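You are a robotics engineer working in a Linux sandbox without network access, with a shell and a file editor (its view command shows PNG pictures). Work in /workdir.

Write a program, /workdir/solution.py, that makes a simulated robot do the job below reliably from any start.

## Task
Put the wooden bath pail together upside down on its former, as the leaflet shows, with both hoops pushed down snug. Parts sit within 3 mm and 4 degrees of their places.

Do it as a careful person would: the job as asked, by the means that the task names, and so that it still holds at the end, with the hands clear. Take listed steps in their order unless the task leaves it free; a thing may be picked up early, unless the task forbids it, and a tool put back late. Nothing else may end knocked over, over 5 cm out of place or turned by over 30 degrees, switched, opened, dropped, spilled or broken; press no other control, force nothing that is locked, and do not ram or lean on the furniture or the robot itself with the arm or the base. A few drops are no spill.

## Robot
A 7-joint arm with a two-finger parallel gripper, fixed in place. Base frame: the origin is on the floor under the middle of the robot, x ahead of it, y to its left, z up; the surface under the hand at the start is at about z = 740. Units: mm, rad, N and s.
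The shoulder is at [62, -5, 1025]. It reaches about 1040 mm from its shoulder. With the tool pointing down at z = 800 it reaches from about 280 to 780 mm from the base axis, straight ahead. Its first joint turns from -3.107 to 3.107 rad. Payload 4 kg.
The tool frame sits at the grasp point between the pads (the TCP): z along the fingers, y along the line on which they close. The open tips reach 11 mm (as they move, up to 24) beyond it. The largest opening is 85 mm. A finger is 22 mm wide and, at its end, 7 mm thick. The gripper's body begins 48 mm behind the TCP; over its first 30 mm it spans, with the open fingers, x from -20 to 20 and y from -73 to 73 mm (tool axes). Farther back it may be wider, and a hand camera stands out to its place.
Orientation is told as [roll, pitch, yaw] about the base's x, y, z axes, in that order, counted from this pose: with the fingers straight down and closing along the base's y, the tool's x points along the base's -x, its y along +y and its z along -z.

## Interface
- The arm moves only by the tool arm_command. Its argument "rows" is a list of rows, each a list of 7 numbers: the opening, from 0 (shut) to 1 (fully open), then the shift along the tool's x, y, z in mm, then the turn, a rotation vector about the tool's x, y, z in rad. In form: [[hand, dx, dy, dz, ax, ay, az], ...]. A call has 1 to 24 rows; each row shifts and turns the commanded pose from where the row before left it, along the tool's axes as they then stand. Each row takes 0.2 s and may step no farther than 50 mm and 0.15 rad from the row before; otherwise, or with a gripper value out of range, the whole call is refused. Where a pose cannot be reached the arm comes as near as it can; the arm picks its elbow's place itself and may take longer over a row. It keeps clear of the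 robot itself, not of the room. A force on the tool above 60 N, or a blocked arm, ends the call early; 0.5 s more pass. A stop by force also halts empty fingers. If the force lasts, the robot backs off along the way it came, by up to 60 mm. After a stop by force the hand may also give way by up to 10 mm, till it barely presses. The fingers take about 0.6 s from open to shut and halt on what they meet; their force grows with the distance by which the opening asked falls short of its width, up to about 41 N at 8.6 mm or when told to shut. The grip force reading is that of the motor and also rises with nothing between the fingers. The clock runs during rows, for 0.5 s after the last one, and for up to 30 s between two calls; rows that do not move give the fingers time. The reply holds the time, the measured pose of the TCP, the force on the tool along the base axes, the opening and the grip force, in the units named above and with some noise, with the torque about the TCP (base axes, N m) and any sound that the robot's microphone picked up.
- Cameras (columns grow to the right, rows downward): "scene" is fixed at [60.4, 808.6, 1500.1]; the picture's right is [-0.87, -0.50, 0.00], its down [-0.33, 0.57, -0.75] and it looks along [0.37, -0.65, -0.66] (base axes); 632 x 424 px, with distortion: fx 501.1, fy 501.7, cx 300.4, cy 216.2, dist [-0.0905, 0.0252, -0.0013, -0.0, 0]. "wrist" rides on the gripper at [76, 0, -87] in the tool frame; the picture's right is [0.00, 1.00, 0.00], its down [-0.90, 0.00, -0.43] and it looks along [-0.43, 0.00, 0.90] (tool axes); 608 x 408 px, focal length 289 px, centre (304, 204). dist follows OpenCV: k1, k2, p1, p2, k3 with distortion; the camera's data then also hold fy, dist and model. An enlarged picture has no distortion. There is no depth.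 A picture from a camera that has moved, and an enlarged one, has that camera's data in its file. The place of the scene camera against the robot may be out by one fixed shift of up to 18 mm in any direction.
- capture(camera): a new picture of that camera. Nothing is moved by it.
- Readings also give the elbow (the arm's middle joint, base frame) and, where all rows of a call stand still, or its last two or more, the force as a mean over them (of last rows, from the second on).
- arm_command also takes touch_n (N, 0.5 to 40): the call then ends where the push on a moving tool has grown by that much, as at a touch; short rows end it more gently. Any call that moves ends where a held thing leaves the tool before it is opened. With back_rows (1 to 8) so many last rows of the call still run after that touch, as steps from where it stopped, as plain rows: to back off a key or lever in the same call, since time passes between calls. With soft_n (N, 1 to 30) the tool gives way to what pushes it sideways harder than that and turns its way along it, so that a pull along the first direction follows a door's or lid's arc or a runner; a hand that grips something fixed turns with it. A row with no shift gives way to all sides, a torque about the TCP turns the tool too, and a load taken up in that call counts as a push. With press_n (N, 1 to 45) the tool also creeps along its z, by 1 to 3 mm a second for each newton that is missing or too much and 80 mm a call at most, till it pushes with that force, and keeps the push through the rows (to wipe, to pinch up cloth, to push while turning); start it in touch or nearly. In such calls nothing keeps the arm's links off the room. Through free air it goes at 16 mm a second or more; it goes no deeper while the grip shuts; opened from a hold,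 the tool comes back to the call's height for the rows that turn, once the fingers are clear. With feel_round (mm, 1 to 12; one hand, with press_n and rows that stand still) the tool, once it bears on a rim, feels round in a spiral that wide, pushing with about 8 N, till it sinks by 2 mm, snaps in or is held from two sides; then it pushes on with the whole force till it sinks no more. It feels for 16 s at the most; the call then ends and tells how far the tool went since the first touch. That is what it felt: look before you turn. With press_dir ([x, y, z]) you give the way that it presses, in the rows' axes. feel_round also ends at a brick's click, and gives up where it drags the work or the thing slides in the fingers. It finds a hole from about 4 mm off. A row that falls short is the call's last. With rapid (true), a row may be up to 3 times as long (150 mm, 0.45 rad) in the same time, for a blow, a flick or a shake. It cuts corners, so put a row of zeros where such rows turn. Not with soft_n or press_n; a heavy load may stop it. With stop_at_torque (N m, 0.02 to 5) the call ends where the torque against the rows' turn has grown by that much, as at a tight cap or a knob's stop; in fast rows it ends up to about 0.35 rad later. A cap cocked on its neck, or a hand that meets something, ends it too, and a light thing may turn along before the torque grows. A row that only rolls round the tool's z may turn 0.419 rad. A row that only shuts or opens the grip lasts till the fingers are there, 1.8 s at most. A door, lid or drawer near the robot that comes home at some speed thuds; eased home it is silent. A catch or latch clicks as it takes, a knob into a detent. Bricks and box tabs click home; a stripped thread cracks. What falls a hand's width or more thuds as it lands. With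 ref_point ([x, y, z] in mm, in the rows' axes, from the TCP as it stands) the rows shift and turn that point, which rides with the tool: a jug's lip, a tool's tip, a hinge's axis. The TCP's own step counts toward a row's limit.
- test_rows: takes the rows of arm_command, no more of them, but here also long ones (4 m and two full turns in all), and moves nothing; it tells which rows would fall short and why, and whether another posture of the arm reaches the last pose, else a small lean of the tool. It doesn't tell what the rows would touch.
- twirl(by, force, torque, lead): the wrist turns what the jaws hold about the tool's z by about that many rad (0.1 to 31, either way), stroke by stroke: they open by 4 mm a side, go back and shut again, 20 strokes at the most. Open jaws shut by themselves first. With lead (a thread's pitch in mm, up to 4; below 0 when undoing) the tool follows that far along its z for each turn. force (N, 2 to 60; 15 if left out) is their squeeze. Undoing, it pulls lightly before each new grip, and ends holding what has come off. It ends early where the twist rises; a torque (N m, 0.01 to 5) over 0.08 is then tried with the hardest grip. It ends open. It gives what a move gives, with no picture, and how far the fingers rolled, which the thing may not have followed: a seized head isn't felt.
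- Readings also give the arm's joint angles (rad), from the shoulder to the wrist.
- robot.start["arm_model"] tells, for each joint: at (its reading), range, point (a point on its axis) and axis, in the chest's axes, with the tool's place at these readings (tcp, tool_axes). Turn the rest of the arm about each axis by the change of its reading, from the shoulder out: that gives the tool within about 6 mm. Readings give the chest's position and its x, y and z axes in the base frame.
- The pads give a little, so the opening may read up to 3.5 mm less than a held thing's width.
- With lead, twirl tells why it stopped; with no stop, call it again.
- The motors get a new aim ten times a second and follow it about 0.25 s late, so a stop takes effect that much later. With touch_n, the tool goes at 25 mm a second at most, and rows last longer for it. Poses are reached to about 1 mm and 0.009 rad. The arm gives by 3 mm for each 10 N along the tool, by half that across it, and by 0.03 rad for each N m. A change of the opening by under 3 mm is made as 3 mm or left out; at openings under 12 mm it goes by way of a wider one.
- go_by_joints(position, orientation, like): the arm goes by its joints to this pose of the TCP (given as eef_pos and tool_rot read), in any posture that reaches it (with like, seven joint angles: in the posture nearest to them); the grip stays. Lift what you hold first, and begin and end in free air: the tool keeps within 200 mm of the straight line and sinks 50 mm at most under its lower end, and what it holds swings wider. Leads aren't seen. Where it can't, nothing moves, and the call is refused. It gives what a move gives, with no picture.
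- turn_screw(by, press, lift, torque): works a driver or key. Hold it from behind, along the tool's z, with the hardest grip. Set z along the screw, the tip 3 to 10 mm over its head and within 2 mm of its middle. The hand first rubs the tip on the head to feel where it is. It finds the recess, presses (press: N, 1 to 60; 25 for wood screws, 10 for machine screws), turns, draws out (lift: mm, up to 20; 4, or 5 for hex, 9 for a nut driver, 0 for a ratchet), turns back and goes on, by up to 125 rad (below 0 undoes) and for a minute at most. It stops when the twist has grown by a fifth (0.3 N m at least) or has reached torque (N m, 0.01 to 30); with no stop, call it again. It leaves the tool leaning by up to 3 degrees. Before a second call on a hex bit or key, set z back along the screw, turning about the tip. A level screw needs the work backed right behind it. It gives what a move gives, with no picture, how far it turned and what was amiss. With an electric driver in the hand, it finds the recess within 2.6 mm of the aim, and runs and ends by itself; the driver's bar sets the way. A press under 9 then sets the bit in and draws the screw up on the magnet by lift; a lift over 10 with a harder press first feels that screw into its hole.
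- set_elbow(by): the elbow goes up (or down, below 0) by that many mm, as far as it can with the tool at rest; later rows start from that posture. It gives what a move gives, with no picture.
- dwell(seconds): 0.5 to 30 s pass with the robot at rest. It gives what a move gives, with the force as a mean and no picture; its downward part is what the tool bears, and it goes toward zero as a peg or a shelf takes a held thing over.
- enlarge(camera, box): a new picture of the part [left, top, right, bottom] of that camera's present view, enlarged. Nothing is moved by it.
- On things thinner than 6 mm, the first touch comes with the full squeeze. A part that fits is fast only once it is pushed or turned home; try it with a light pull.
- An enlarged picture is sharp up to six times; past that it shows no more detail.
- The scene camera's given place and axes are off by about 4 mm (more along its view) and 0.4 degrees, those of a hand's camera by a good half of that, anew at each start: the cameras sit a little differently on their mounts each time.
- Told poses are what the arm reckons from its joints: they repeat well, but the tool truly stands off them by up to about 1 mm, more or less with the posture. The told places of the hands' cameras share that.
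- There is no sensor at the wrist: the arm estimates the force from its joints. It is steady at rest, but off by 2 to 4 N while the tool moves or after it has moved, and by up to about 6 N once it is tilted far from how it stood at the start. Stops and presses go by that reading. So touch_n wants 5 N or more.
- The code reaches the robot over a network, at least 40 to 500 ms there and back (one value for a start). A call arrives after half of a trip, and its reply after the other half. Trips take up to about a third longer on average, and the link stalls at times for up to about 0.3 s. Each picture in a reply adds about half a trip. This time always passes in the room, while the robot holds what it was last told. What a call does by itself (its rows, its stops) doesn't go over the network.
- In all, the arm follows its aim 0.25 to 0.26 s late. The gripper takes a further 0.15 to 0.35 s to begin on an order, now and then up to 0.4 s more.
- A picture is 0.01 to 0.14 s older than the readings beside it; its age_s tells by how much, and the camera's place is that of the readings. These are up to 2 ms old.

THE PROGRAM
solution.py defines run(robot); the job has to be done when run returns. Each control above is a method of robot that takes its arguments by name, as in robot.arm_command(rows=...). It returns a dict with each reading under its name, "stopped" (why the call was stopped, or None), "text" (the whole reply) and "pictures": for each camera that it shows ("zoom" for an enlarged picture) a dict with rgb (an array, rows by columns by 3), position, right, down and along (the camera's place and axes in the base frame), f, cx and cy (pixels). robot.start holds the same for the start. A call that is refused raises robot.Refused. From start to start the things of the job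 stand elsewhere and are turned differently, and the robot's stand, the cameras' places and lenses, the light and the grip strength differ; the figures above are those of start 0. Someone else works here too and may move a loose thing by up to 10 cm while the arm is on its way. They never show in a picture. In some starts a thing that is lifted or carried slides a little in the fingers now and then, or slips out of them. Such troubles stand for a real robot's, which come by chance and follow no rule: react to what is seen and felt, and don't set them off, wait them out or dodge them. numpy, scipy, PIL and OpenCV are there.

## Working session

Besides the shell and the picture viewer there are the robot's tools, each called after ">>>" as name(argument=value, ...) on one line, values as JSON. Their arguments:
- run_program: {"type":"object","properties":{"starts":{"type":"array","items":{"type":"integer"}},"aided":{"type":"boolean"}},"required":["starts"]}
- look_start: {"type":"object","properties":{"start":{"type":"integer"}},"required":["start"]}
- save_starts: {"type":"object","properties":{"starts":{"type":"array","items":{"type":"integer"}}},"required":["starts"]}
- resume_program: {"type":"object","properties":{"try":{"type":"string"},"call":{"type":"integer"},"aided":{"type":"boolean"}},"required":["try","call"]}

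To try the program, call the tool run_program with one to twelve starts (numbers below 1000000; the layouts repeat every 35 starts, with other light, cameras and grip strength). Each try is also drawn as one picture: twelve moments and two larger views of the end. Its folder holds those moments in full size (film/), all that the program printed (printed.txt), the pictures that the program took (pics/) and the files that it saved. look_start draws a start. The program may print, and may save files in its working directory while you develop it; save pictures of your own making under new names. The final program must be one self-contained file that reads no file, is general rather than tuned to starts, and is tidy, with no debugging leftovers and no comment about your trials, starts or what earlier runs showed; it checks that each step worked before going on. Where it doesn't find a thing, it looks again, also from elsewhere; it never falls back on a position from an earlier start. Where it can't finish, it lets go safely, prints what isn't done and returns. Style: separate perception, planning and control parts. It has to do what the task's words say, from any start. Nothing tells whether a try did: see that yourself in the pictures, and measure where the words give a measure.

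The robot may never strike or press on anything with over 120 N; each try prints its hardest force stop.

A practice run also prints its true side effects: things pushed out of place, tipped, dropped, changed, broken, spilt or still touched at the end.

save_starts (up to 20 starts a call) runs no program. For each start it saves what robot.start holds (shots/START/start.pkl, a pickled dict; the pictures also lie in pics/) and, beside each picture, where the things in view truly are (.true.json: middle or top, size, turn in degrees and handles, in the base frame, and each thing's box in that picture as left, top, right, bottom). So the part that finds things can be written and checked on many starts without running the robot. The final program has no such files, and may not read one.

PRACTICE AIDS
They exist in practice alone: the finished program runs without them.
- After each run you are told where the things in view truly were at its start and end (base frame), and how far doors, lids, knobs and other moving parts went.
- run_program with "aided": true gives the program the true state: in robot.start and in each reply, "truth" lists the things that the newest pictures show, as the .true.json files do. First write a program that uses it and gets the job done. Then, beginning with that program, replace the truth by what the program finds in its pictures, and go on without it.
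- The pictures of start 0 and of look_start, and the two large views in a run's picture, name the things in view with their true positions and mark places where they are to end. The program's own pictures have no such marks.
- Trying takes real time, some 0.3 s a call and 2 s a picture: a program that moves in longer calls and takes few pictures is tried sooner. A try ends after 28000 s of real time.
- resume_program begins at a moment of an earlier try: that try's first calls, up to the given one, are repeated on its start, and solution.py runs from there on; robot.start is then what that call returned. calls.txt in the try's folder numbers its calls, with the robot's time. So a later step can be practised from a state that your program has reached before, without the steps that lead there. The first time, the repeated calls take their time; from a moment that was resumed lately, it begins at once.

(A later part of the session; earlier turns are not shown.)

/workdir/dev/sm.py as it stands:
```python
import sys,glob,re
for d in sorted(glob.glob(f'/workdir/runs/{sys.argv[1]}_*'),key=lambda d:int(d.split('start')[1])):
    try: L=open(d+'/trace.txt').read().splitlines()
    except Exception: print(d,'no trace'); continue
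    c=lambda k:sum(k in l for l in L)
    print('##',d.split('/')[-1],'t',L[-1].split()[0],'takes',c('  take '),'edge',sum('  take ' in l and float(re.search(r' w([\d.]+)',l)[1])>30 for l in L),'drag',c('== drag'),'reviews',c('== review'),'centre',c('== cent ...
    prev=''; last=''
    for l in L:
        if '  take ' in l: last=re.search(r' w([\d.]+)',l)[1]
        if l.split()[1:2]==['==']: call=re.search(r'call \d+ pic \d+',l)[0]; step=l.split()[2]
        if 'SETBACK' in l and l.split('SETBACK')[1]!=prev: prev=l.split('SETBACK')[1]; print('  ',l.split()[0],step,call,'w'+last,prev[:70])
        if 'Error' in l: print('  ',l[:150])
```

```bash
cd /workdir && python dev/sm.py 024; cat dev/slips.py; cat dev/tr.sh; grep -n -m1 -B14 -A12 "STOP" runs/024_start17/trace.txt | cut -c1-220; echo; grep -n -m1 -B14 -A12 "STOP" runs/024_start30/trace.txt | cut -c1-220
```

```text
## 024_start12 t 621 takes 13 edge 0 drag 0 reviews 2 centre 1 joints 0
## 024_start14 t 692 takes 13 edge 0 drag 0 reviews 2 centre 1 joints 0
## 024_start17 t 1791 takes 12 edge 1 drag 0 reviews 47 centre 1 joints 0
   379 move_stave call 192 pic 56 w9.3  the stave slipped out of the fingers
   1131 review call 466 pic 165 w9.3  a stave is not found
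## 024_start23 t 848 takes 15 edge 2 drag 0 reviews 7 centre 1 joints 0
## 024_start24 t 810 takes 15 edge 2 drag 0 reviews 8 centre 1 joints 0
   445 set_stave_down call 271 pic 75 w52.0  something is in the way
   598 overview call 359 pic 103 w9.3  the thin hoop is not found
## 024_start28 t 731 takes 14 edge 1 drag 0 reviews 5 centre 1 joints 0
## 024_start29 t 1092 takes 21 edge 8 drag 1 reviews 17 centre 1 joints 0
   357 move_stave call 197 pic 59 w51.3  the stave slipped out of the fingers
## 024_start30 t 1619 takes 12 edge 1 drag 0 reviews 47 centre 1 joints 0
   336 move_stave call 189 pic 56 w9.3  the stave slipped out of the fingers
   1034 review call 460 pic 165 w9.3  a stave is not found
## 024_start31 t 720 takes 15 edge 2 drag 0 reviews 6 centre 1 joints 0
## 024_start34 t 759 takes 15 edge 2 drag 0 reviews 7 centre 1 joints 0
   450 move_stave call 266 pic 77 w52.6  the stave slipped out of the fingers
import sys,glob,re,numpy as np
def vec(s): return np.array([float(x) for x in re.findall(r'-?\d+\.?\d*',s)])
for d in sorted(sum([glob.glob(f'/workdir/runs/{r}_*') for r in sys.argv[1:]],[]),key=lambda d:(int(d.split('start')[1]),d)):
    L=open(d+'/trace.txt').read().splitlines(); o=[]; n=0
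    for l in L:
        if '  take ' in l: w=float(re.search(r' w([\d.]+)',l)[1]); t0=int(l.split()[0]); n+=1; k='E' if w>30 else 'F' if 9<w<9.5 else 'B' if w==10 else 'H'
        if 'STOP' in l and 'left the tool' in l: o.append(f"#{n}{k}:OUT@{int(l.split()[0])}s+{int(l.split()[0])-t0},z{vec(l.split('pose is')[-1] if 'pose is' in l else l[-70:])[2]:.0f}")
        if 'inhand' in l and '|e' in l:
            e=vec(re.search(r'\|e\[(.*?)\]',l)[1]); dd=vec(l.split(' d ')[1])
            if k=='F' and (dd[2]+e[2]>3.2 or abs(dd[4])>2.5) or k=='E' and abs(dd[4])>3 or k in 'HB' and (abs(dd[4])>3 or np.abs(dd[:3]).max()>4): o.append(f"#{n}{k}:z{dd[2]+e[2]:.1f},x{dd[0]:.0f},r{dd[4]:.0f}")
    print(d.split('/')[-1],n,*o)
#!/bin/bash
# tr.sh run t0 t1 [width] : compact trace
awk -v a=$2 -v b=$3 '$1>=a && $1<=b' /workdir/runs/$1/trace.txt | grep -v "set_elbow\|  former d" | sed -E 's/ +/ /g; s/\[ /[/g; s/ \]/]/g; s/\. / /g; s/\.\]/]/g; s/ cpu[0-9]+//; s/stave\[/[/' | cut -c1-${4:-125}
113-341   ease None [-0.1 -0.4 -0.3] F [ 1.3 -1.   0.4]
114-346   holding 9.3 9.3
115-346 == set_stave_down call 178 pic 52 cpu17
116-350   inhand stave[569.4  85.  936.5] t1.1 s0.81 r87.2 y90 |e[0.4 0.  0.5] t1 y90 d [-0.2 -0.1  0.2] [-0.1 -0.2 -0. ]
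117-350   former d[-0.2  0. ] s0.64
118-357   ease None [-0.2  0.2  0.1] F [ 1.  -1.3 -0.6]
119-358   ease None [-0.4 -0.5  0.2] F [ 1.3 -0.4 -0.8]
120-360   ease None [ 0.3 -0.4  0.4] F [ 0.4 -1.1 -1.4]
121-360   put stave[570.3  76.8 808. ] t0.6 s0.81 r79.0 y90 |e[-45.7  15.8   0. ] t0 y54
122-366   put stave[571.   77.6 807.5] t1.4 s0.80 r79.8 y90 |e[ 1.   0.6 -0.5] t0 y90
123-366 == move_stave call 192 pic 56 cpu18
124-371   confirm stave[418.5 373.6 796.2] t0.4 s0.78 y-180 |e[-0.5  0.6  0.2] t0 y-180 d [-0.2  0.3 -0. ]
125-371   take open30 w9.3 cost0.1 z [  -9.    0. -100.] at [-4.3  0.  64.4]
126-375   ease None [-0.4  0.   0.2] F [ 0.8 -1.3  0.2]
127:377   STOP 198 arm_command stopped in row 8: the held thing left the tool; the commanded pose is  [422.6, 372.8, 959.2] [0.7, -2.0, -0.1] 0.0
128-379   SETBACK the stave slipped out of the fingers
129-379 == recover call 198 pic 57 cpu18
130-381 == review call 199 pic 57 cpu18
131-394   put rack[555.6 310.2 746. ] t0.0 s0.38
132-394   put stave[418.7 436.3 796.1] t0.3 s0.80 y-180 |e[-0.3  0.3  0.1] t0 y-180
133-394   put stave[478.7 435.9 796.1] t0.0 s0.75 y-180 |e[-0.3 -0.1  0.1] t0 y-180
134-394 == search_staves call 205 pic 60 cpu28
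135-394 == overview call 205 pic 60 cpu28
136-419   found stave[727.2 649.3 752.1] t88.2 s0.66 y-80 up |e[165.2 233.3   0.1] t95 y-76
137-419 == review call 213 pic 64 cpu36
138-439 == review call 219 pic 67 cpu40
139-460   put stave[569.3 -81.3 807.8] t0.1 s0.89 r79.1 y-91 |e[ 0.3  0.7 -0.2] t0 y-91

111-302   ease None [0.6 0.9 0.4] F [ 0.7 -1.3 -1.8]
112-307   holding 9.1 9.1
113-307 == set_stave_down call 175 pic 52 cpu17
114-310   inhand stave[670.6  33.3 935.2] t0.8 s0.67 r87.7 y90 |e[-0.4 -0.7  0.2] t1 y90 d [0.4 0.  0.2] [-0.1 -0.  -0. ]
115-310   former d[-0.3  0.2] s0.71
116-316   ease None [-0.   0.3 -0.2] F [ 1.1 -2.9 -1.8]
117-318   ease None [ 0.2  0.2 -0.2] F [ 2.9 -0.9 -1.6]
118-319   ease None [ 0.6  0.5 -0.4] F [ 1.9  0.5 -1.3]
119-319   put stave[670.   25.8 808. ] t0.6 s0.67 r80.0 y90 |e[-48.   15.8   0. ] t0 y54
120-325   put stave[671.4  25.5 807.7] t1.5 s0.79 r79.7 y89 |e[ 0.4  0.5 -0.3] t0 y90
121-325 == move_stave call 189 pic 56 cpu18
122-329   confirm stave[517.  339.5 796.7] t0.4 s0.65 y177 |e[ 0.  -0.5  0.7] t0 y177 d [-0.2  0.7 -0. ]
123-329   take open30 w9.3 cost0.2 z [  -9.    0. -100.] at [-4.3  0.  64.4]
124-332   ease None [ 0.5 -0.1  0.4] F [ 0.8 -1.9 -1.9]
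125:334   STOP 195 arm_command stopped in row 8: the held thing left the tool; the commanded pose is  [522.3, 339.1, 964.8] [1.8, -1.2, -1.2] 0.0
126-336   SETBACK the stave slipped out of the fingers
127-336 == recover call 195 pic 57 cpu18
128-337 == review call 196 pic 57 cpu18
129-349   put rack[650.6 270.7 746. ] t0.0 s0.37
130-349   put stave[579.8 398.  796.2] t0.4 s0.61 y177 |e[-0.2 -2.   0.2] t0 y177
131-349   put stave[520.2 401.  796.4] t0.1 s0.76 y178 |e[ 0.2 -2.   0.4] t0 y178
132-349 == search_staves call 202 pic 60 cpu28
133-349 == overview call 202 pic 60 cpu28
134-371   found stave[ 464.2 -114.   771.7] t90.5 s0.73 y5 |e[-205.8   19.   -36.3] t0 y-90
135-371 == review call 210 pic 64 cpu33
136-387 == review call 216 pic 67 cpu44
137-414   put stave[ 669.  -133.4  808.3] t0.2 s0.79 r79.3 y-90 |e[-1.  -0.4  0.3] t0 y-90
```

```bash
cd /workdir && cat src/g_arm.py
```

```text
# =============================================================================================
# Control
# =============================================================================================

ROW_TIME, ROWS_PER_CALL = 0.2, 24
FAST, CARRY, STEADY, SLOW = 240.0, 180.0, 110.0, 35.0     # mm/s


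class Arm:
    """Moves the tool by poses in the base frame and keeps track of the commanded pose."""

    def __init__(self, robot):
        self.robot = robot
        self.reading = robot.start
        self.kin = Kinematics(robot.start)
        self.aim = self.pose
        self.opening = float(min(self.width, MAX_OPENING))

    @property
    def pose(self):
        turn = Rotation.from_euler("xyz", self.reading["tool_rot"]).as_matrix()
        return Pose(self.reading["eef_pos"], turn @ TOOL_DOWN)

    width = property(lambda self: self.reading["grip_width"])
    force = property(lambda self: np.array(self.reading["contact_force"]))
    joints = property(lambda self: np.array(self.reading["joint angles"]))

    def send(self, poses, **options):
        """Runs one row to each pose. Returns why the motion stopped early, or None."""
        for first in range(0, len(poses), ROWS_PER_CALL):
            rows, aim = [], self.aim
            for pose in poses[first:first + ROWS_PER_CALL]:
                step = aim.inv() @ pose
                rows.append([self.opening / MAX_OPENING, *map(float, step.p), *map(float, rotvec(step.R))])
                aim = pose
            try:
                self.reading = self.robot.arm_command(rows=rows, **options)
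            except self.robot.Refused as refusal:
                return f"refused: {refusal}"
            stopped = self.reading["stopped"]
            distance, angle = aim.gap(self.pose)
            if not stopped and (distance > 12 or angle > 0.08):
                stopped = "fell short"
            self.aim = self.pose if stopped else aim
            if stopped:
                return stopped
        return None

    def move(self, *legs, **options):
        """Runs legs one after another; each is a speed followed by the poses to go through."""
        rows, start = [], self.aim
        for speed, *targets in legs:
            poses = [start, *targets]
            gaps = np.array([a.gap(b) for a, b in zip(poses, targets)])
            lengths = np.max(gaps / [ROW_TIME * speed, min(0.14, speed / 800)], 1) + 1e-6
            marks = np.r_[0, np.cumsum(lengths)]
            for mark in np.linspace(0, marks[-1], int(np.ceil(marks[-1])) + 1)[1:]:
                k = min(np.searchsorted(marks, mark), len(targets)) - 1
                rows.append(poses[k].towards(poses[k + 1], (mark - marks[k]) / lengths[k]))
            start = poses[-1]
        return self.send(rows, **options)

    def settle(self):
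        """At rest in free air: draws the aim towards the measured pose, as the rows' small errors add up."""
        self.aim = self.aim.towards(self.pose, 0.6)

    def grip(self, opening, wait=4):
        """Sets the jaws' opening and gives them time."""
        self.opening = float(np.clip(opening, 0, MAX_OPENING))
        if self.send([self.aim] * wait):
            self.send([self.aim] * wait)

    def raise_elbow(self):
        """Brings the elbow back on top when it has wandered to one side."""
        if abs(self.joints[2]) > 0.7:
            with suppress(self.robot.Refused):
                self.reading = self.robot.set_elbow(by=150)
                self.aim = self.pose

    def untwist(self):
        """Goes by the joints to the usual posture, if the shoulder is turned away from the tool."""
        for reach in (370, 450, 320):
            if abs(wrap(self.joints[0] - bearing(self.aim.p))) > 1.3:
                target = Pose(reach * unit(self.aim.p * [1, 1, 0]) + (TABLE_Z + 380) * Z, TOOL_DOWN)
                self.go_by_joints(target, self.kin.follow([[target]])[0][0, 0])

    def go_by_joints(self, target, joints):
        orientation = Rotation.from_matrix(target.R @ TOOL_DOWN.T).as_euler("xyz")
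        try:
            self.reading = self.robot.go_by_joints(
                position=target.p.tolist(), orientation=orientation.tolist(), like=joints.tolist())
        except self.robot.Refused:
            return "refused"
        self.aim = self.pose if self.reading["stopped"] else target
        return self.reading["stopped"]


class Setback(Exception):
    """A step did not go as it should."""


@dataclass
class Load:
    """A held thing: its pose in the tool's frame, the grip that took it and from where, and what the jaws read."""
    thing: Thing
    grip: Grip
    origin: Pose
    width: float
    setbacks: int = 0


class Hand:
    """Travels clear of things, takes hold and lets go, and takes pictures with the wrist camera."""

    def __init__(self, robot, world):
        self.robot, self.world, self.arm = robot, world, Arm(robot)
        self.planner = Planner(self.arm.kin, world, lambda: self.arm.joints)
        self.camera = Camera(robot.start["pictures"]["wrist"], self.arm.pose)
        self.load = None
        self.goal = self.arm.pose       # of the way that was last taken

    @property
    def body(self):
        """Points all over the hand and its load, in the tool's frame."""
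        if self.load is None:
            return hand_points(round(self.arm.opening))
        thing = self.load.thing
        return np.vstack([hand_points(round(self.load.width)), thing.pose.apply(thing.shape.skin)])

    @property
    def held(self):
        """The load where it is now."""
        return self.load.thing.at(self.arm.pose @ self.load.thing.pose)

    def raised(self, tool):
        return self.arm.kin.raised(tool, self.body, CRUISE)

    def check(self, stopped):
        """Raises a setback if the load is gone or the motion stopped early."""
        load = self.load
        if load and (self.arm.width < max(load.width - 2.5, 0.4 * load.width) or "left the tool" in (stopped or "")):
            self.load = None
            raise Setback(f"the {load.thing.shape.name} slipped out of the fingers")
        if stopped:
            raise Setback(stopped)

    def move(self, *legs, **options):
        self.check(self.arm.move(*legs, **options))

    def ease_to(self, goal, touch=13):
        """Goes slowly to the goal or to a touch. The force reading can jump as the arm sets off, so only
        a second stop counts."""
        for _ in range(2):
            stopped = self.arm.move((SLOW, goal), (SLOW, goal), touch_n=touch)
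            self.check(stopped if stopped and "force" not in stopped else None)
            if not stopped or self.arm.pose.gap(goal)[0] < 1:
                break

    def travel(self, way):
        """Goes up, over and down to the way's first pose, and comes to rest there."""
        arm, body, first = self.arm, self.body, way.poses[0]
        self.goal = way.goal
        if arm.aim.apply(body)[:, 2].min() > CRUISE - 10:
            arm.raise_elbow()
        up, over = self.raised(arm.aim), self.raised(first)
        ends, _ = arm.kin.solve(np.array([up.p, over.p]), np.array([up.R, over.R]), np.array([arm.joints, way.joints]))
        for floor in CRUISE + np.array([0, 60, 130]):
            swing = arm.kin.swing(up, over, *ends, body[::6], floor)
            if clearance(body[::6], swing[2:-2:2], self.world.bounds()) > 0:
                break
        speed = CARRY if self.load else FAST
        stopped = arm.move((speed, up), (speed, *swing[1:]), (speed, over), (speed, first), (speed, first))
        if stopped == "fell short" and arm.pose.apply(body)[:, 2].min() > CRUISE - 10:
            stopped = (arm.move((speed, arm.aim.shifted(60 * Z))) or arm.go_by_joints(over.shifted(60 * Z), ends[1])
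                       or arm.move((speed, first), (speed, first)))
        self.check(stopped)
        arm.settle()

    def descend(self, way, early=3.5):
        """Goes on from the way's first pose to its goal, feeling its way after the second. It may land so much early."""
        self.move((STEADY, way.poses[1]), (STEADY, way.poses[1]))
        self.arm.settle()
        for pose in way.poses[2:]:
            self.ease_to(pose)
            off = self.arm.pose.p - pose.p
            if np.hypot(*off[:2]) > 3 or abs(off[2]) > early:
                raise Setback("something is in the way")

    def picture(self, points):
        """A view from where the hand is, enlarged to the points."""
        box = self.camera.box_around(points, self.arm.pose)
        if box[2] - box[0] < 0.9 * self.camera.size[0]:
            picture = self.robot.enlarge(camera="wrist", box=box)["pictures"]["zoom"]
        else:
            picture = self.robot.capture(camera="wrist")["pictures"]["wrist"]
        return View(picture, self.camera, self.arm.width)

    def look(self, target, radius, distance, count, steep=deg(28), leans=(0, 0.5, 1, 1.45)):
        """Views of the surroundings of the target from several sides. A load is not tilted for them."""
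        target, views = np.array(target, float), []
        ring = np.vstack([target + radius * heading(deg(np.arange(0, 360, 30))) + up * Z for up in (-35, 35)])
        if not self.load:
            self.arm.opening = MAX_OPENING
        for away in distance + np.array([0, 45, 90, 180]):
            if self.load:
                tools = [self.raised(self.camera.aimed(rot(Z * yaw) @ self.arm.aim.R, target, away))
                         for yaw in deg(np.arange(-40, 41, 20))]
            else:
                tools = viewpoints(self.camera, target, away, steep * np.array(leans))
            for way in self.planner.looks(tools, self.camera, self.body, count - len(views), steep):
                self.travel(way)
                views.append(self.picture(ring))
                views[-1].load = [self.held] if self.load else []
            if len(views) == count:
                break
        if not views:
            raise Setback("there is no place to look from")
        return views

    def take(self, thing, grip, shift):
        """Goes in from the way's first pose, corrected by shift, and grips and lifts the thing."""
        first, before, goal = [shift @ pose for pose in grip.way.poses]
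        self.descend(Way([first, before, goal.shifted(-grip.sink * Z)]))
        held = grip.held.shifted(-goal.local(self.arm.pose.p) * [1, 0, 1])
        for opening in grip.closing:
            self.arm.grip(opening)
        if not max(grip.width - 3.5, 1.2) < self.arm.width < grip.width + 2.5:
            self.release(grip.opening, before)
            raise Setback(f"the jaws missed the {thing.shape.name}")
        self.world.forget(thing)
        self.load = Load(thing.at(held), grip, shift @ thing.pose, self.arm.width)
        self.move((SLOW, goal.shifted(14 * Z)), (STEADY, self.raised(goal)))

    def release(self, opening, *back):
        """Opens the jaws, backs off through the poses and rises."""
        self.load = None
        self.arm.grip(opening)
        self.move((2 * SLOW, *back), (STEADY, self.raised(back[-1])))

    def put_back(self):
        """Lowers the load to where it was taken, as far as it goes, and lets go of it."""
        load = self.load
        goal = load.origin.shifted(Z) @ load.thing.pose.inv()
        way = lowering_way(goal)
        way.joints = load.grip.way.joints
        self.travel(way)
        self.ease_to(goal)
        self.world.put(self.held)
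        first, before = [self.arm.aim @ load.grip.way.goal.inv() @ pose for pose in load.grip.way.poses[:2]]
        self.release(load.grip.opening, before, first)
```

```bash
cd /workdir && cat src/f_plan.py
```

```text
# =============================================================================================
# Planning: the grips and ways that there are for each part
# =============================================================================================

CRUISE = TABLE_Z + 145          # nothing that travels hangs lower than this
BESIDE_FORMER = 135.0           # a stave nearer than this to the former's middle may be in the way


@dataclass(eq=False)
class Way:
    """Poses of the tool from free air to a goal, and the posture at the first of them."""
    poses: list
    cost: float = 0.0
    joints: np.ndarray = None

    goal = property(lambda self: self.poses[-1])


@dataclass(eq=False)
class Grip:
    """A way to a thing, the jaws' opening on it and when they hold, and the thing's pose in the tool then."""
    way: Way
    opening: float
    width: float
    held: Pose
    leeway: float = 2.0
    closing: tuple = (0,)       # the openings asked for, one after another
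    sink: float = 0.0           # how far the fingertips are pressed on the board


def clearance(body, poses, things):
    """The least distance of a body's points, at any of the poses, from the things and the table."""
    points = np.vstack([pose.apply(body) for pose in poses])
    middle, reach = (points.min(0) + points.max(0)) / 2, np.linalg.norm(np.ptp(points, axis=0)) / 2
    near = [thing for thing in things if thing.distance(middle[None], reach + 25)[0] < reach + 25]
    return min([points[:, 2].min() - TABLE_Z] + [thing.distance(points).min() for thing in near])


def between(poses, step=12.0):
    """The poses, with more of them in the gaps."""
    return [poses[0]] + [a.towards(b, share) for a, b in zip(poses, poses[1:])
                         for share in np.linspace(0, 1, int(a.gap(b)[0] / step) + 2)[1:]]


def viewpoints(camera, target, distance, leans):
    """Poses of the empty hand from which the camera looks at the target, at these leans off the vertical."""
    eye = Pose.from_axes(0 * Z, camera.told.y, camera.sight).R
    sides = heading(deg(np.arange(0, 360, 30)))
    sights = [np.sin(lean) * side - np.cos(lean) * Z for lean in leans for side in (sides if lean else sides[:1])]
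    tools = [camera.aimed(Pose.from_axes(target, down, sight).R @ eye.T, target, distance)
             for sight in sights for down in sides]
    return [tool for tool in tools if tool.z[2] < -0.8 and tool.p[2] > CRUISE]


# The bottom is taken by its rim where that overhangs, and slid to the former's middle afterwards.

def bottom_grips(bottom):
    middle, grips = bottom.pose.apply(5 * Z), []
    for way_in, side in product(heading(deg(np.arange(0, 360, 10))), (1, -1)):
        level = Pose.from_axes(middle - 77 * way_in, side * Z, way_in)
        tool = level.turned(np.cross(Z, way_in) * deg(9), bottom.pose.p + PEDESTAL_RADIUS * way_in)
        before = tool.shifted(-40 * way_in)
        way = Way([before.shifted(95 * Z), before, tool])
        grips.append(Grip(way, 52, 10, level.inv() @ bottom.pose, 5, (38, 24, 14, 0)))
    return grips


def bottom_ways(world, held):
    """Ways to lay the held bottom on the former, short of its middle by what the lower finger needs."""
    hand, ways = held.inv(), []
    short = max(100 - np.linalg.norm(hand.p[:2]), 0)
    for angle in deg(np.arange(0, 360, 10)):
        turn = Pose(R=rot(Z * (angle - bearing(hand.p))))
        tool = Pose(world.on_former(short, angle, FORMER_TOP + 0.5).p) @ turn @ hand
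        ways.append(Way([tool.shifted(55 * Z), tool.shifted(12 * Z), tool]))
    return ways


def centring_ways(world, bottom):
    """Ways on which the two fingertips, 40 mm apart, push the bottom to the former's middle."""
    stop = np.sqrt(BOTTOM_RADIUS ** 2 - 20 ** 2) + PAD_HALF_WIDTH - 0.1
    ways = []
    for aside, side in product(deg([0, -12, 12, -25, 25, -50, 50]), (1, -1)):
        place = world.on_former(stop, bearing(world.off_centre(bottom)) + aside, FORMER_TOP + 2 + tip_reach(40))
        tool = Pose.from_axes(place.p, side * place.y, -Z)
        before = tool.shifted(place.x * (world.radius(bottom) + 9))
        ways.append(Way([before.shifted(50 * Z), before, tool], 10 * abs(aside)))
    return ways


# A stave goes on the former held by its faces at the narrow end. One that lies is first
# taken by its edges and stood against a rail of the rack.

def face_grips(stave):
    grips = []
    slanted = [(0, 12, 10), (18, -3, 7), (18, 8, 7), (35, 10, 4.5), (55, 17, 4.5), (70, 15.5, 8)]
    holds = [(0, 0, 10), (0, 0, 6.5), *slanted, *((-swing, -across, depth) for swing, across, depth in slanted)]
    for (swing, across, depth), side in product(holds, (1, -1)):
        bend = rot(Z * across / 77)
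        tip = bend @ [76.25 + SLOPE * depth, 0, 50 - depth] - STAVE_RADIUS * X
        down = bend @ rot(OUT_OF_STAVE * deg(-swing)) @ -ALONG_STAVE
        hold = Pose.from_axes(tip - down * tip_reach(10), side * bend @ OUT_OF_STAVE, down)
        tool = stave.pose @ hold
        for opening, cost in ((30, 0), (20, 1.5)):
            way = Way([tool.shifted(-62 * tool.z), tool.shifted(-22 * tool.z), tool],
                      cost + abs(swing) / 12 + abs(across) / 6 + (10 - depth) / 2)
            grips.append(Grip(way, opening, 9.3, hold.inv()))
    return grips


def edge_grips(stave, floor, leans, spots=(6, 18, -6, 30, -18, 40, -30, -40)):
    """Grips across the stave at these spots along it, as deep as the floor allows, leaning towards its narrow end."""
    stave = stave.at(stave.pose.shifted(-Z * min(clearance(STAVE.skin, [stave.pose], floor), 0)))
    shares = np.linspace(0, 1, 101)
    ridges = [stave.pose.apply(STAVE_WALL.place(np.column_stack([np.ones(101), np.full(101, side), shares])))
              for side in (0, 1)]
    up, along = stave.pose.R @ OUT_OF_STAVE, stave.pose.R @ ALONG_STAVE
    level = unit(np.cross(along, Z))
    rolls = (0,) if abs(stave.pose.y[2]) < 0.04 else (0, 0.5, 1)
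    depths, grips = np.arange(-6, 10.1, 0.2), []
    for lean, spot, roll in product(leans, spots, rolls):
        across = unit((1 - roll) * stave.pose.y + roll * level * np.sign(level @ stave.pose.y))
        ends = [ridge[50 + spot] for ridge in ridges]
        width = abs((ends[1] - ends[0]) @ across)
        down = -np.cos(deg(lean)) * np.sign(up[2]) * up - np.sin(deg(lean)) * along
        tool = Pose.from_axes(np.mean(ends, 0), across, down - across * (down @ across))
        tips = tool.apply(list(product((-11, 0, 11), np.outer((-1, 1), width / 2 + np.array([0, 6, 12])).ravel(), [0])))
        sunk = tips + depths[:, None, None] * tool.z
        gaps = np.min([sunk[..., 2] - TABLE_Z] + [board.distance(sunk) for board in floor], (0, 2))
        tool = tool.shifted(tool.z * (depths[np.argmax(np.r_[gaps[1:], 0] < 0.2)] - tip_reach(width)))
        bite = min(np.minimum(tip_reach(width) - z, PAD_HALF_WIDTH - np.abs(x)).max()
                   for x, _, z in (tool.local(ridge).T for ridge in ridges))
        cost = abs(lean - leans[0]) / 20 + abs(spot - 4) / 14 + 0.3 * roll + max(5 - bite, 0)
        for tool, (play, more) in product((tool, tool.turned(np.pi * tool.z)), ((11, 0), (6, 1))):
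            if bite > 1.8 and tool.z[2] < -0.5:
                way = Way([tool.shifted(-70 * tool.z), tool.shifted(-25 * tool.z), tool], cost + more)
                grips.append(Grip(way, round(width + play), width, tool.inv() @ stave.pose, 0.9, (width - 4.5,), 0.8))
    return grips


def seating_way(world, held, tuck):
    """Down outside the next place, in between the neighbours, and into the groove with the foot tucked in a little."""
    place = world.next_place()
    place = place.turned(place.y * tuck / 100, place.apply(50 * Z))
    poses = [place.shifted(out * place.x + up * Z) @ held.inv() for out, up in ((9, 128), (9, 30), (8, 9), (0.5, 8), (0.6, 0))]
    lift = max(1.2 - clearance(hand_points(15), poses[-1:], world.all(BOTTOM)), 0.8)
    return Way(poses[:-1] + [poses[-1].shifted(lift * Z)], lift)


def standing_ways(rack, held):
    """Ways that stand the held stave on the rack with its hollow side against a tall rail."""
    ways = []
    for rail, side, x in product(TALL_RAILS, (1, -1), np.arange(-126, 127, 21)):
        place = rack.pose @ Pose((x, rail + side * 9.7, 50.8), rot(Z * side * np.pi / 2))
        place = place.turned(place.y * deg(2), place.apply(-20 * Z))
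        steps = [(5, 90), (5, 40), (3, 15), (0, 14), (0, 0)]
        ways.append(Way([place.shifted(out * place.x + up * Z) @ held.inv() for out, up in steps], abs(x) / 100))
    return ways


def lowering_way(tool, cost=0.0):
    return Way([tool.shifted(70 * Z), tool.shifted(20 * Z), tool], cost)


def burden(stave, world):
    """How much it would disturb loose staves and hoops to lift this stave."""
    others = [thing for thing in world.loose() + world.all(*HOOP_SEATS) if thing is not stave]
    lifted = [stave.pose.shifted(Z * lift) for lift in (5, 12, 25, 50)]
    covered = [other for other in others if clearance(STAVE.skin, lifted, [other]) < -1]
    leaning = [other for other in others if other.shape is STAVE and overlap(stave, other) > -0.99
               and deg(6) < angle_between(other.pose.z, Z) and other.pose.z[2] < stave.pose.z[2] and stave.pose.z[2] > 0.5]
    return 30 * len(covered) + 15 * len(leaning)


def pressing_tools(stave, others):
    """Poses of the nearly shut fingers on the stave's upper face or edge that have room, each with its lean."""
    up, spots = stave.pose.R[2], ((6.2, 0, 0), (-2, 0, 0), (-1, 25, 0), (-1, -25, 0))
    spot = stave.pose.apply(spots[int(up[0] < 0) if abs(up[0]) > 0.5 else 2 + int(up[1] < 0)])
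    for lean, way, side in product((0, 12, 24, 36), heading(deg(np.arange(0, 360, 30))), (1, -1)):
        tool = Pose.from_axes(spot, side * np.cross(Z, way), np.tan(deg(lean)) * way - Z)
        tool = tool.shifted(tool.x * np.sign(tool.x @ way) * PAD_HALF_WIDTH * (lean > 0) - tool.z * tip_reach(12))
        if (lean or side > 0) and clearance(hand_points(12), [tool], others) > 2:
            yield tool, lean


def dragging_ways(world, stave, kin):
    """Ways down on the stave and along, that drag it to where there is more room and the arm reaches it."""
    others, boards = world.obstacles(stave), world.all(RACK, TRAY)
    loose = [thing for thing in others if thing.shape is not TRAY]
    sides = stave.pose.apply(list(product([0], (-34, 34), (-10, 20)))) * [1, 1, 0] + (TABLE_Z + 24) * Z
    front = min(board.pose.apply(board.shape.skin)[:, 0].min() for board in boards)
    stuck, weight, slides = max(depth_in(stave, others), 0), burden(stave, world), []
    for slide in [length * way for length in (35, 60, 90) for way in heading(deg(np.arange(0, 360, 15)))]:
        end = stave.at(stave.pose.shifted(slide))
        if clearance(STAVE.core, between([stave.pose, end.pose]), others) > 0.5 - stuck:
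            room = min(thing.distance(sides + slide, 14).min() for thing in loose)
            off_board = min(board.distance(end.pose.p[None] * [1, 1, 0] + TABLE_Z * Z, 90)[0] for board in boards)
            too_far = np.linalg.norm((end.pose.p - kin.shoulder)[:2]) - 0.92 * (kin.upper_arm + kin.forearm)
            hemmed = np.maximum([too_far / 12, (170 - world.radius(end)) / 6, (front + 50 - end.pose.p[0]) / 3], 0).sum()
            slides.append((weight + np.linalg.norm(slide) / 60 - room / 4 + off_board / 15 + hemmed, slide))
    return [Way([tool.shifted(-60 * tool.z), tool.shifted(8 * Z), tool, tool.shifted(slide)], cost + lean / 24)
            for tool, lean in pressing_tools(stave, others) for cost, slide in sorted(slides, key=lambda s: s[0])[:12]]


# A hoop is taken by its wall, let go round the staves' ends and pushed down with a corner of the shut fingers.

def hoop_grips(hoop):
    wall, grips = hoop.shape.solids[0], []
    for angle, slant, swing, side in product(deg(np.arange(0, 360, 15)), (5, 0, -5), (0, 10, -10, 20, -20), (1, -1)):
        out = heading(angle)
        tip = out * (wall.outer[0] + wall.inner[0]) / 2 + Z * (2.5 + 11 * abs(np.sin(deg(swing))))
        down = rot(out * deg(swing)) @ (out * SLOPE - Z)
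        hold = Pose.from_axes(tip - down * tip_reach(3), side * out, down)
        tool = hoop.pose @ hold.turned(np.cross(Z, out) * deg(5 - slant), tip + 5 * Z)
        for opening, cost in ((22, 0), (14, 1.5)):
            way = Way([tool.shifted(-85 * tool.z), tool.shifted(-26 * tool.z), tool],
                      cost + (5 - slant) / 4 + abs(swing) / 8)
            grips.append(Grip(way, opening, 3.5, hold.inv(), 1.2))
    return grips


def hoop_ways(world, held):
    """Ways that bring the held hoop level round the staves' ends, with the fingertips just above them."""
    tips = held.local([(x, y, tip_reach(14)) for x in (-11, 11) for y in (-14, 14)])
    tools = [world.on_former(0, angle, 100 + 1.3 - tips[:, 2].min()) @ held.inv() for angle in deg(np.arange(0, 360, 10))]
    return [Way([tool.shifted(45 * Z), tool.shifted(12 * Z), tool]) for tool in tools]


def pushing_ways(world, hoop, angle, height):
    """Ways along the staves that push the hoop's upper edge down to this height, at about this bearing."""
    ways = []
    for aside, lean, side in product(deg([0, -15, 15, -30, 30, -45, 45]), (13, 18), (1, -1)):
        corner = world.on_former(PAIL_RADIUS + 1.2 - SLOPE * height, angle + aside, height)
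        out, up = corner.x, corner.R @ ALONG_STAVE
        rise = max(hoop.pose.apply(hoop.shape.bounds[1][2] * Z + PAIL_RADIUS * hoop.pose.R.T @ out)[2] - corner.p[2], 0)
        tool = Pose.from_axes(corner.p, side * corner.y, -Z - out * np.tan(deg(lean)))
        tool = tool.shifted(tool.x * np.sign(tool.x @ out) * PAD_HALF_WIDTH - tool.z * tip_reach(0))
        steps = [(130 - height, 8), (rise + 14, 5), (rise + 5, 0), (0, 0)]
        ways.append(Way([tool.shifted(along * up + off * out) for along, off in steps], 4 * abs(aside) + (lean - 13) / 5))
    return ways


# =============================================================================================
# Planning: choosing among them
# =============================================================================================

class Planner:
    """Chooses ways that the arm can follow from its posture() and that keep clear of the things."""

    def __init__(self, kin, world, posture):
        self.kin, self.world, self.posture = kin, world, posture
        self.mishaps = []       # the goals of ways that went wrong; their like is tried last

    def mishaps_at(self, point, within):
        return [pose for pose in self.mishaps if np.linalg.norm(pose.p - point) < within]

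    def reachable(self, ways):
        """Those of the ways that the arm can follow, also from well above, the cheapest first."""
        if not ways:
            return []
        kin = self.kin
        for way in ways:
            way.poses[0] = kin.drawn_in(way.poses[0])
        track, good = kin.follow([[kin.raised(way.poses[0], -70 * Z[None], CRUISE + 110), *way.poses] for way in ways])
        for way, postures in zip(ways, track):
            way.joints = postures[1]
            strain = np.maximum(np.abs(postures[:, 4]).max() - 1.3, 0) + 3 * np.maximum(0.5 - postures[:, 3].min(), 0)
            repeats = sum(way.goal.gap(pose)[1] < deg(7) for pose in self.mishaps_at(way.goal.p, 20))
            way.cost += 0.1 * turning_time(self.posture(), way.joints) + strain + 2 * repeats
        return sorted([way for way, ok in zip(ways, good) if ok], key=lambda way: way.cost)

    def first_free(self, ways, body, things, leeway):
        """The best of the ways along which the body keeps clear of the things, or None."""
        return next((way for way in self.reachable(ways) if clearance(body, [way.goal], things) > leeway
                     and clearance(body, between(way.poses), things) > leeway), None)

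    def free_grips(self, grips, things):
        """Yields the grips that the arm reaches and the hand has room for, the best first."""
        by_way = {grip.way: grip for grip in grips}
        for way in self.reachable(list(by_way)):
            grip = by_way[way]
            hand = hand_points(grip.opening)
            if clearance(hand, [way.goal], things) > grip.leeway:
                if clearance(hand, between([self.kin.raised(way.poses[0], hand, CRUISE), *way.poses]), things) > grip.leeway:
                    yield grip

    def looks(self, tools, camera, body, count, steep):
        """Ways to some of the tool poses, whose sights are well spread and about steep off the vertical."""
        if not tools:
            return []
        track, good = self.kin.follow([[tool] for tool in tools])
        sights, upright = np.array([tool.R @ camera.sight for tool in tools]), np.array([-tool.z[2] for tool in tools])
        joints, chosen, spread = self.posture(), [], np.full(len(tools), 1.5 * steep)
        while len(chosen) < count and good.any():
            merit = (12 * spread - 8 * np.maximum(angle_between(sights, -Z) - steep, 0) + 4 * upright
                     - 0.6 * turning_time(joints, track[:, 0]))
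            best = np.argmax(np.where(good, merit, -np.inf))
            good[best] = False
            if clearance(body, [tools[best]], self.world.obstacles()) > 12 and not self.mishaps_at(tools[best].p, 20):
                joints, spread = track[best, 0], np.minimum(spread, angle_between(sights, sights[best]))
                chosen.append(Way([tools[best]], joints=joints))
        return chosen

    def seating(self, held, opening, others):
        """The way that puts the held stave at its place, or None. After a mishap the foot is tucked in otherwise."""
        world = self.world
        way = seating_way(world, held, (1.2, 2.4, 0)[len(self.mishaps_at(world.next_place().apply(60 * Z), 25)) % 3])
        seated = world.seated().values()
        strays = [thing for thing in others if thing.shape not in (FORMER, BOTTOM) and thing not in seated]
        if opening > MAX_OPENING / 2 or way.cost > 6 or clearance(held.apply(STAVE.skin), between(way.poses), strays) < 0:
            return None
        return self.first_free([way], hand_points(15), others, 0.5)

    def standing(self, held, opening, others):
        """The way that stands the held stave in the rack, or None."""
        ways = self.reachable(standing_ways(self.world.one(RACK), held))
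        return next((way for way in ways if self.has_room(way, held, opening, others, 5)), None)

    def laying(self, held, opening, others):
        """The way that lays the held stave on a board, turned so that it can be stood up from there, or None."""
        lying = resting(STAVE, rot(Y * deg(95 if held.x[2] > 0 else -85)), TABLE_Z + BOARD + 0.3)
        hold, hand = held.inv(), hand_points(round(opening - 10))
        lying = lying.shifted(Z * max(TABLE_Z + BOARD + 0.5 - (lying @ hold).apply(hand)[:, 2].min(), 0))
        if lying.p[2] > TABLE_Z + 30:
            return None
        again = edge_grips(Thing(STAVE, lying.shifted(-BOARD * Z)), [], (24,), (6,))[0].way
        loose = [thing for thing in others if thing.shape not in (RACK, TRAY)]
        spots = [board.pose.apply((x, y, 10)) for board in self.world.all(RACK, TRAY)
                 for x in np.arange(-90, 91, 30) for y in np.arange(-105, 106, 30)]
        ways = self.reachable([lowering_way(Pose(spot * [1, 1, 0], rot(Z * yaw)) @ lying @ hold,
                                            np.linalg.norm(spot - self.world.one(RACK).pose.p) / 100)
                               for spot in spots if min(thing.distance(spot[None], 60)[0] for thing in loose) > 42
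                               for yaw in deg(np.arange(0, 360, 30))])
        before = {Way([way.goal @ held @ lying.inv() @ pose.shifted(BOARD * Z) for pose in again.poses], way.cost): way
                  for way in ways}
        return next((before[later] for later in self.reachable(list(before))
                     if self.has_room(before[later], held, opening, others, 0.4)
                     and clearance(hand_points(MAX_OPENING), [later.goal.shifted(4 * Z)], others) > 3), None)

    def has_room(self, way, held, opening, others, leeway):
        """Whether the stave can be set down on this way, and the opened hand can back off."""
        hand, stave, raised = hand_points(opening), held.apply(STAVE.skin), self.kin.raised
        back = way.goal.shifted(-45 * way.goal.z)
        boards = self.world.all(RACK, TRAY)
        return (clearance(stave, [way.goal], boards) > -0.5
                and clearance(stave, between([way.goal, way.poses[0], raised(way.poses[0], stave, CRUISE)]),
                              [thing for thing in others if thing not in boards]) > 5
                and clearance(hand, [way.goal], others) > leeway
                and clearance(hand, between([way.poses[0], way.goal, back, raised(back, hand, CRUISE)], 25), others) > leeway)

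    def setting_down(self, held, opening, may_seat):
        """The way that brings the held stave nearest to its place, or None."""
        plans = [self.seating] * may_seat + [self.standing, self.laying]
        return next(filter(None, (plan(held, opening, self.world.obstacles()) for plan in plans)), None)

    def rank(self, stave):
        """Lower for a stave that is better moved first: one beside the former, or one that is free and near."""
        world, radius = self.world, self.world.radius(stave)
        return (burden(stave, world) + len(self.mishaps_at(stave.pose.p, 75)) + radius / 300 - stave.pose.z[2]
                - 12 * (radius < BESIDE_FORMER))

    def next_stave(self):
        """Which stave to move next, and the grip for it or else the way to drag it; or None."""
        world = self.world
        floor = world.all(RACK, TRAY, BOTTOM)
        means = [(0, face_grips, self.seating),
                 (8, lambda stave: edge_grips(stave, floor, (24, 36, 17, 50, 66, 0)), self.standing),
                 (10, face_grips, self.standing),
                 (12, lambda stave: edge_grips(stave, floor, (0, -10, -20, 24, -32, -45)), self.laying)]
        ranks = {stave: self.rank(stave) for stave in world.loose()}
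        astray = [stave for stave in ranks if stave.pose.z[2] < 0.95 or world.radius(stave) < BESIDE_FORMER]
        options = [*product(ranks, means[:1]), *product(astray, means[1:])]
        for stave, (_, grips, plan) in sorted(options, key=lambda option: ranks[option[0]] + option[1][0]):
            others = world.obstacles(stave)
            for grip in islice(self.free_grips(grips(stave), others), 24):
                if plan(grip.held, grip.opening, others):
                    return stave, grip
        drags = {way: stave for stave in astray if stave.pose.z[2] < 0.5 for way in dragging_ways(world, stave, self.kin)}
        return next(((drags[way], way) for way in self.reachable(list(drags))
                     if clearance(hand_points(12), between(way.poses), world.obstacles(drags[way])) > 2), None)
```

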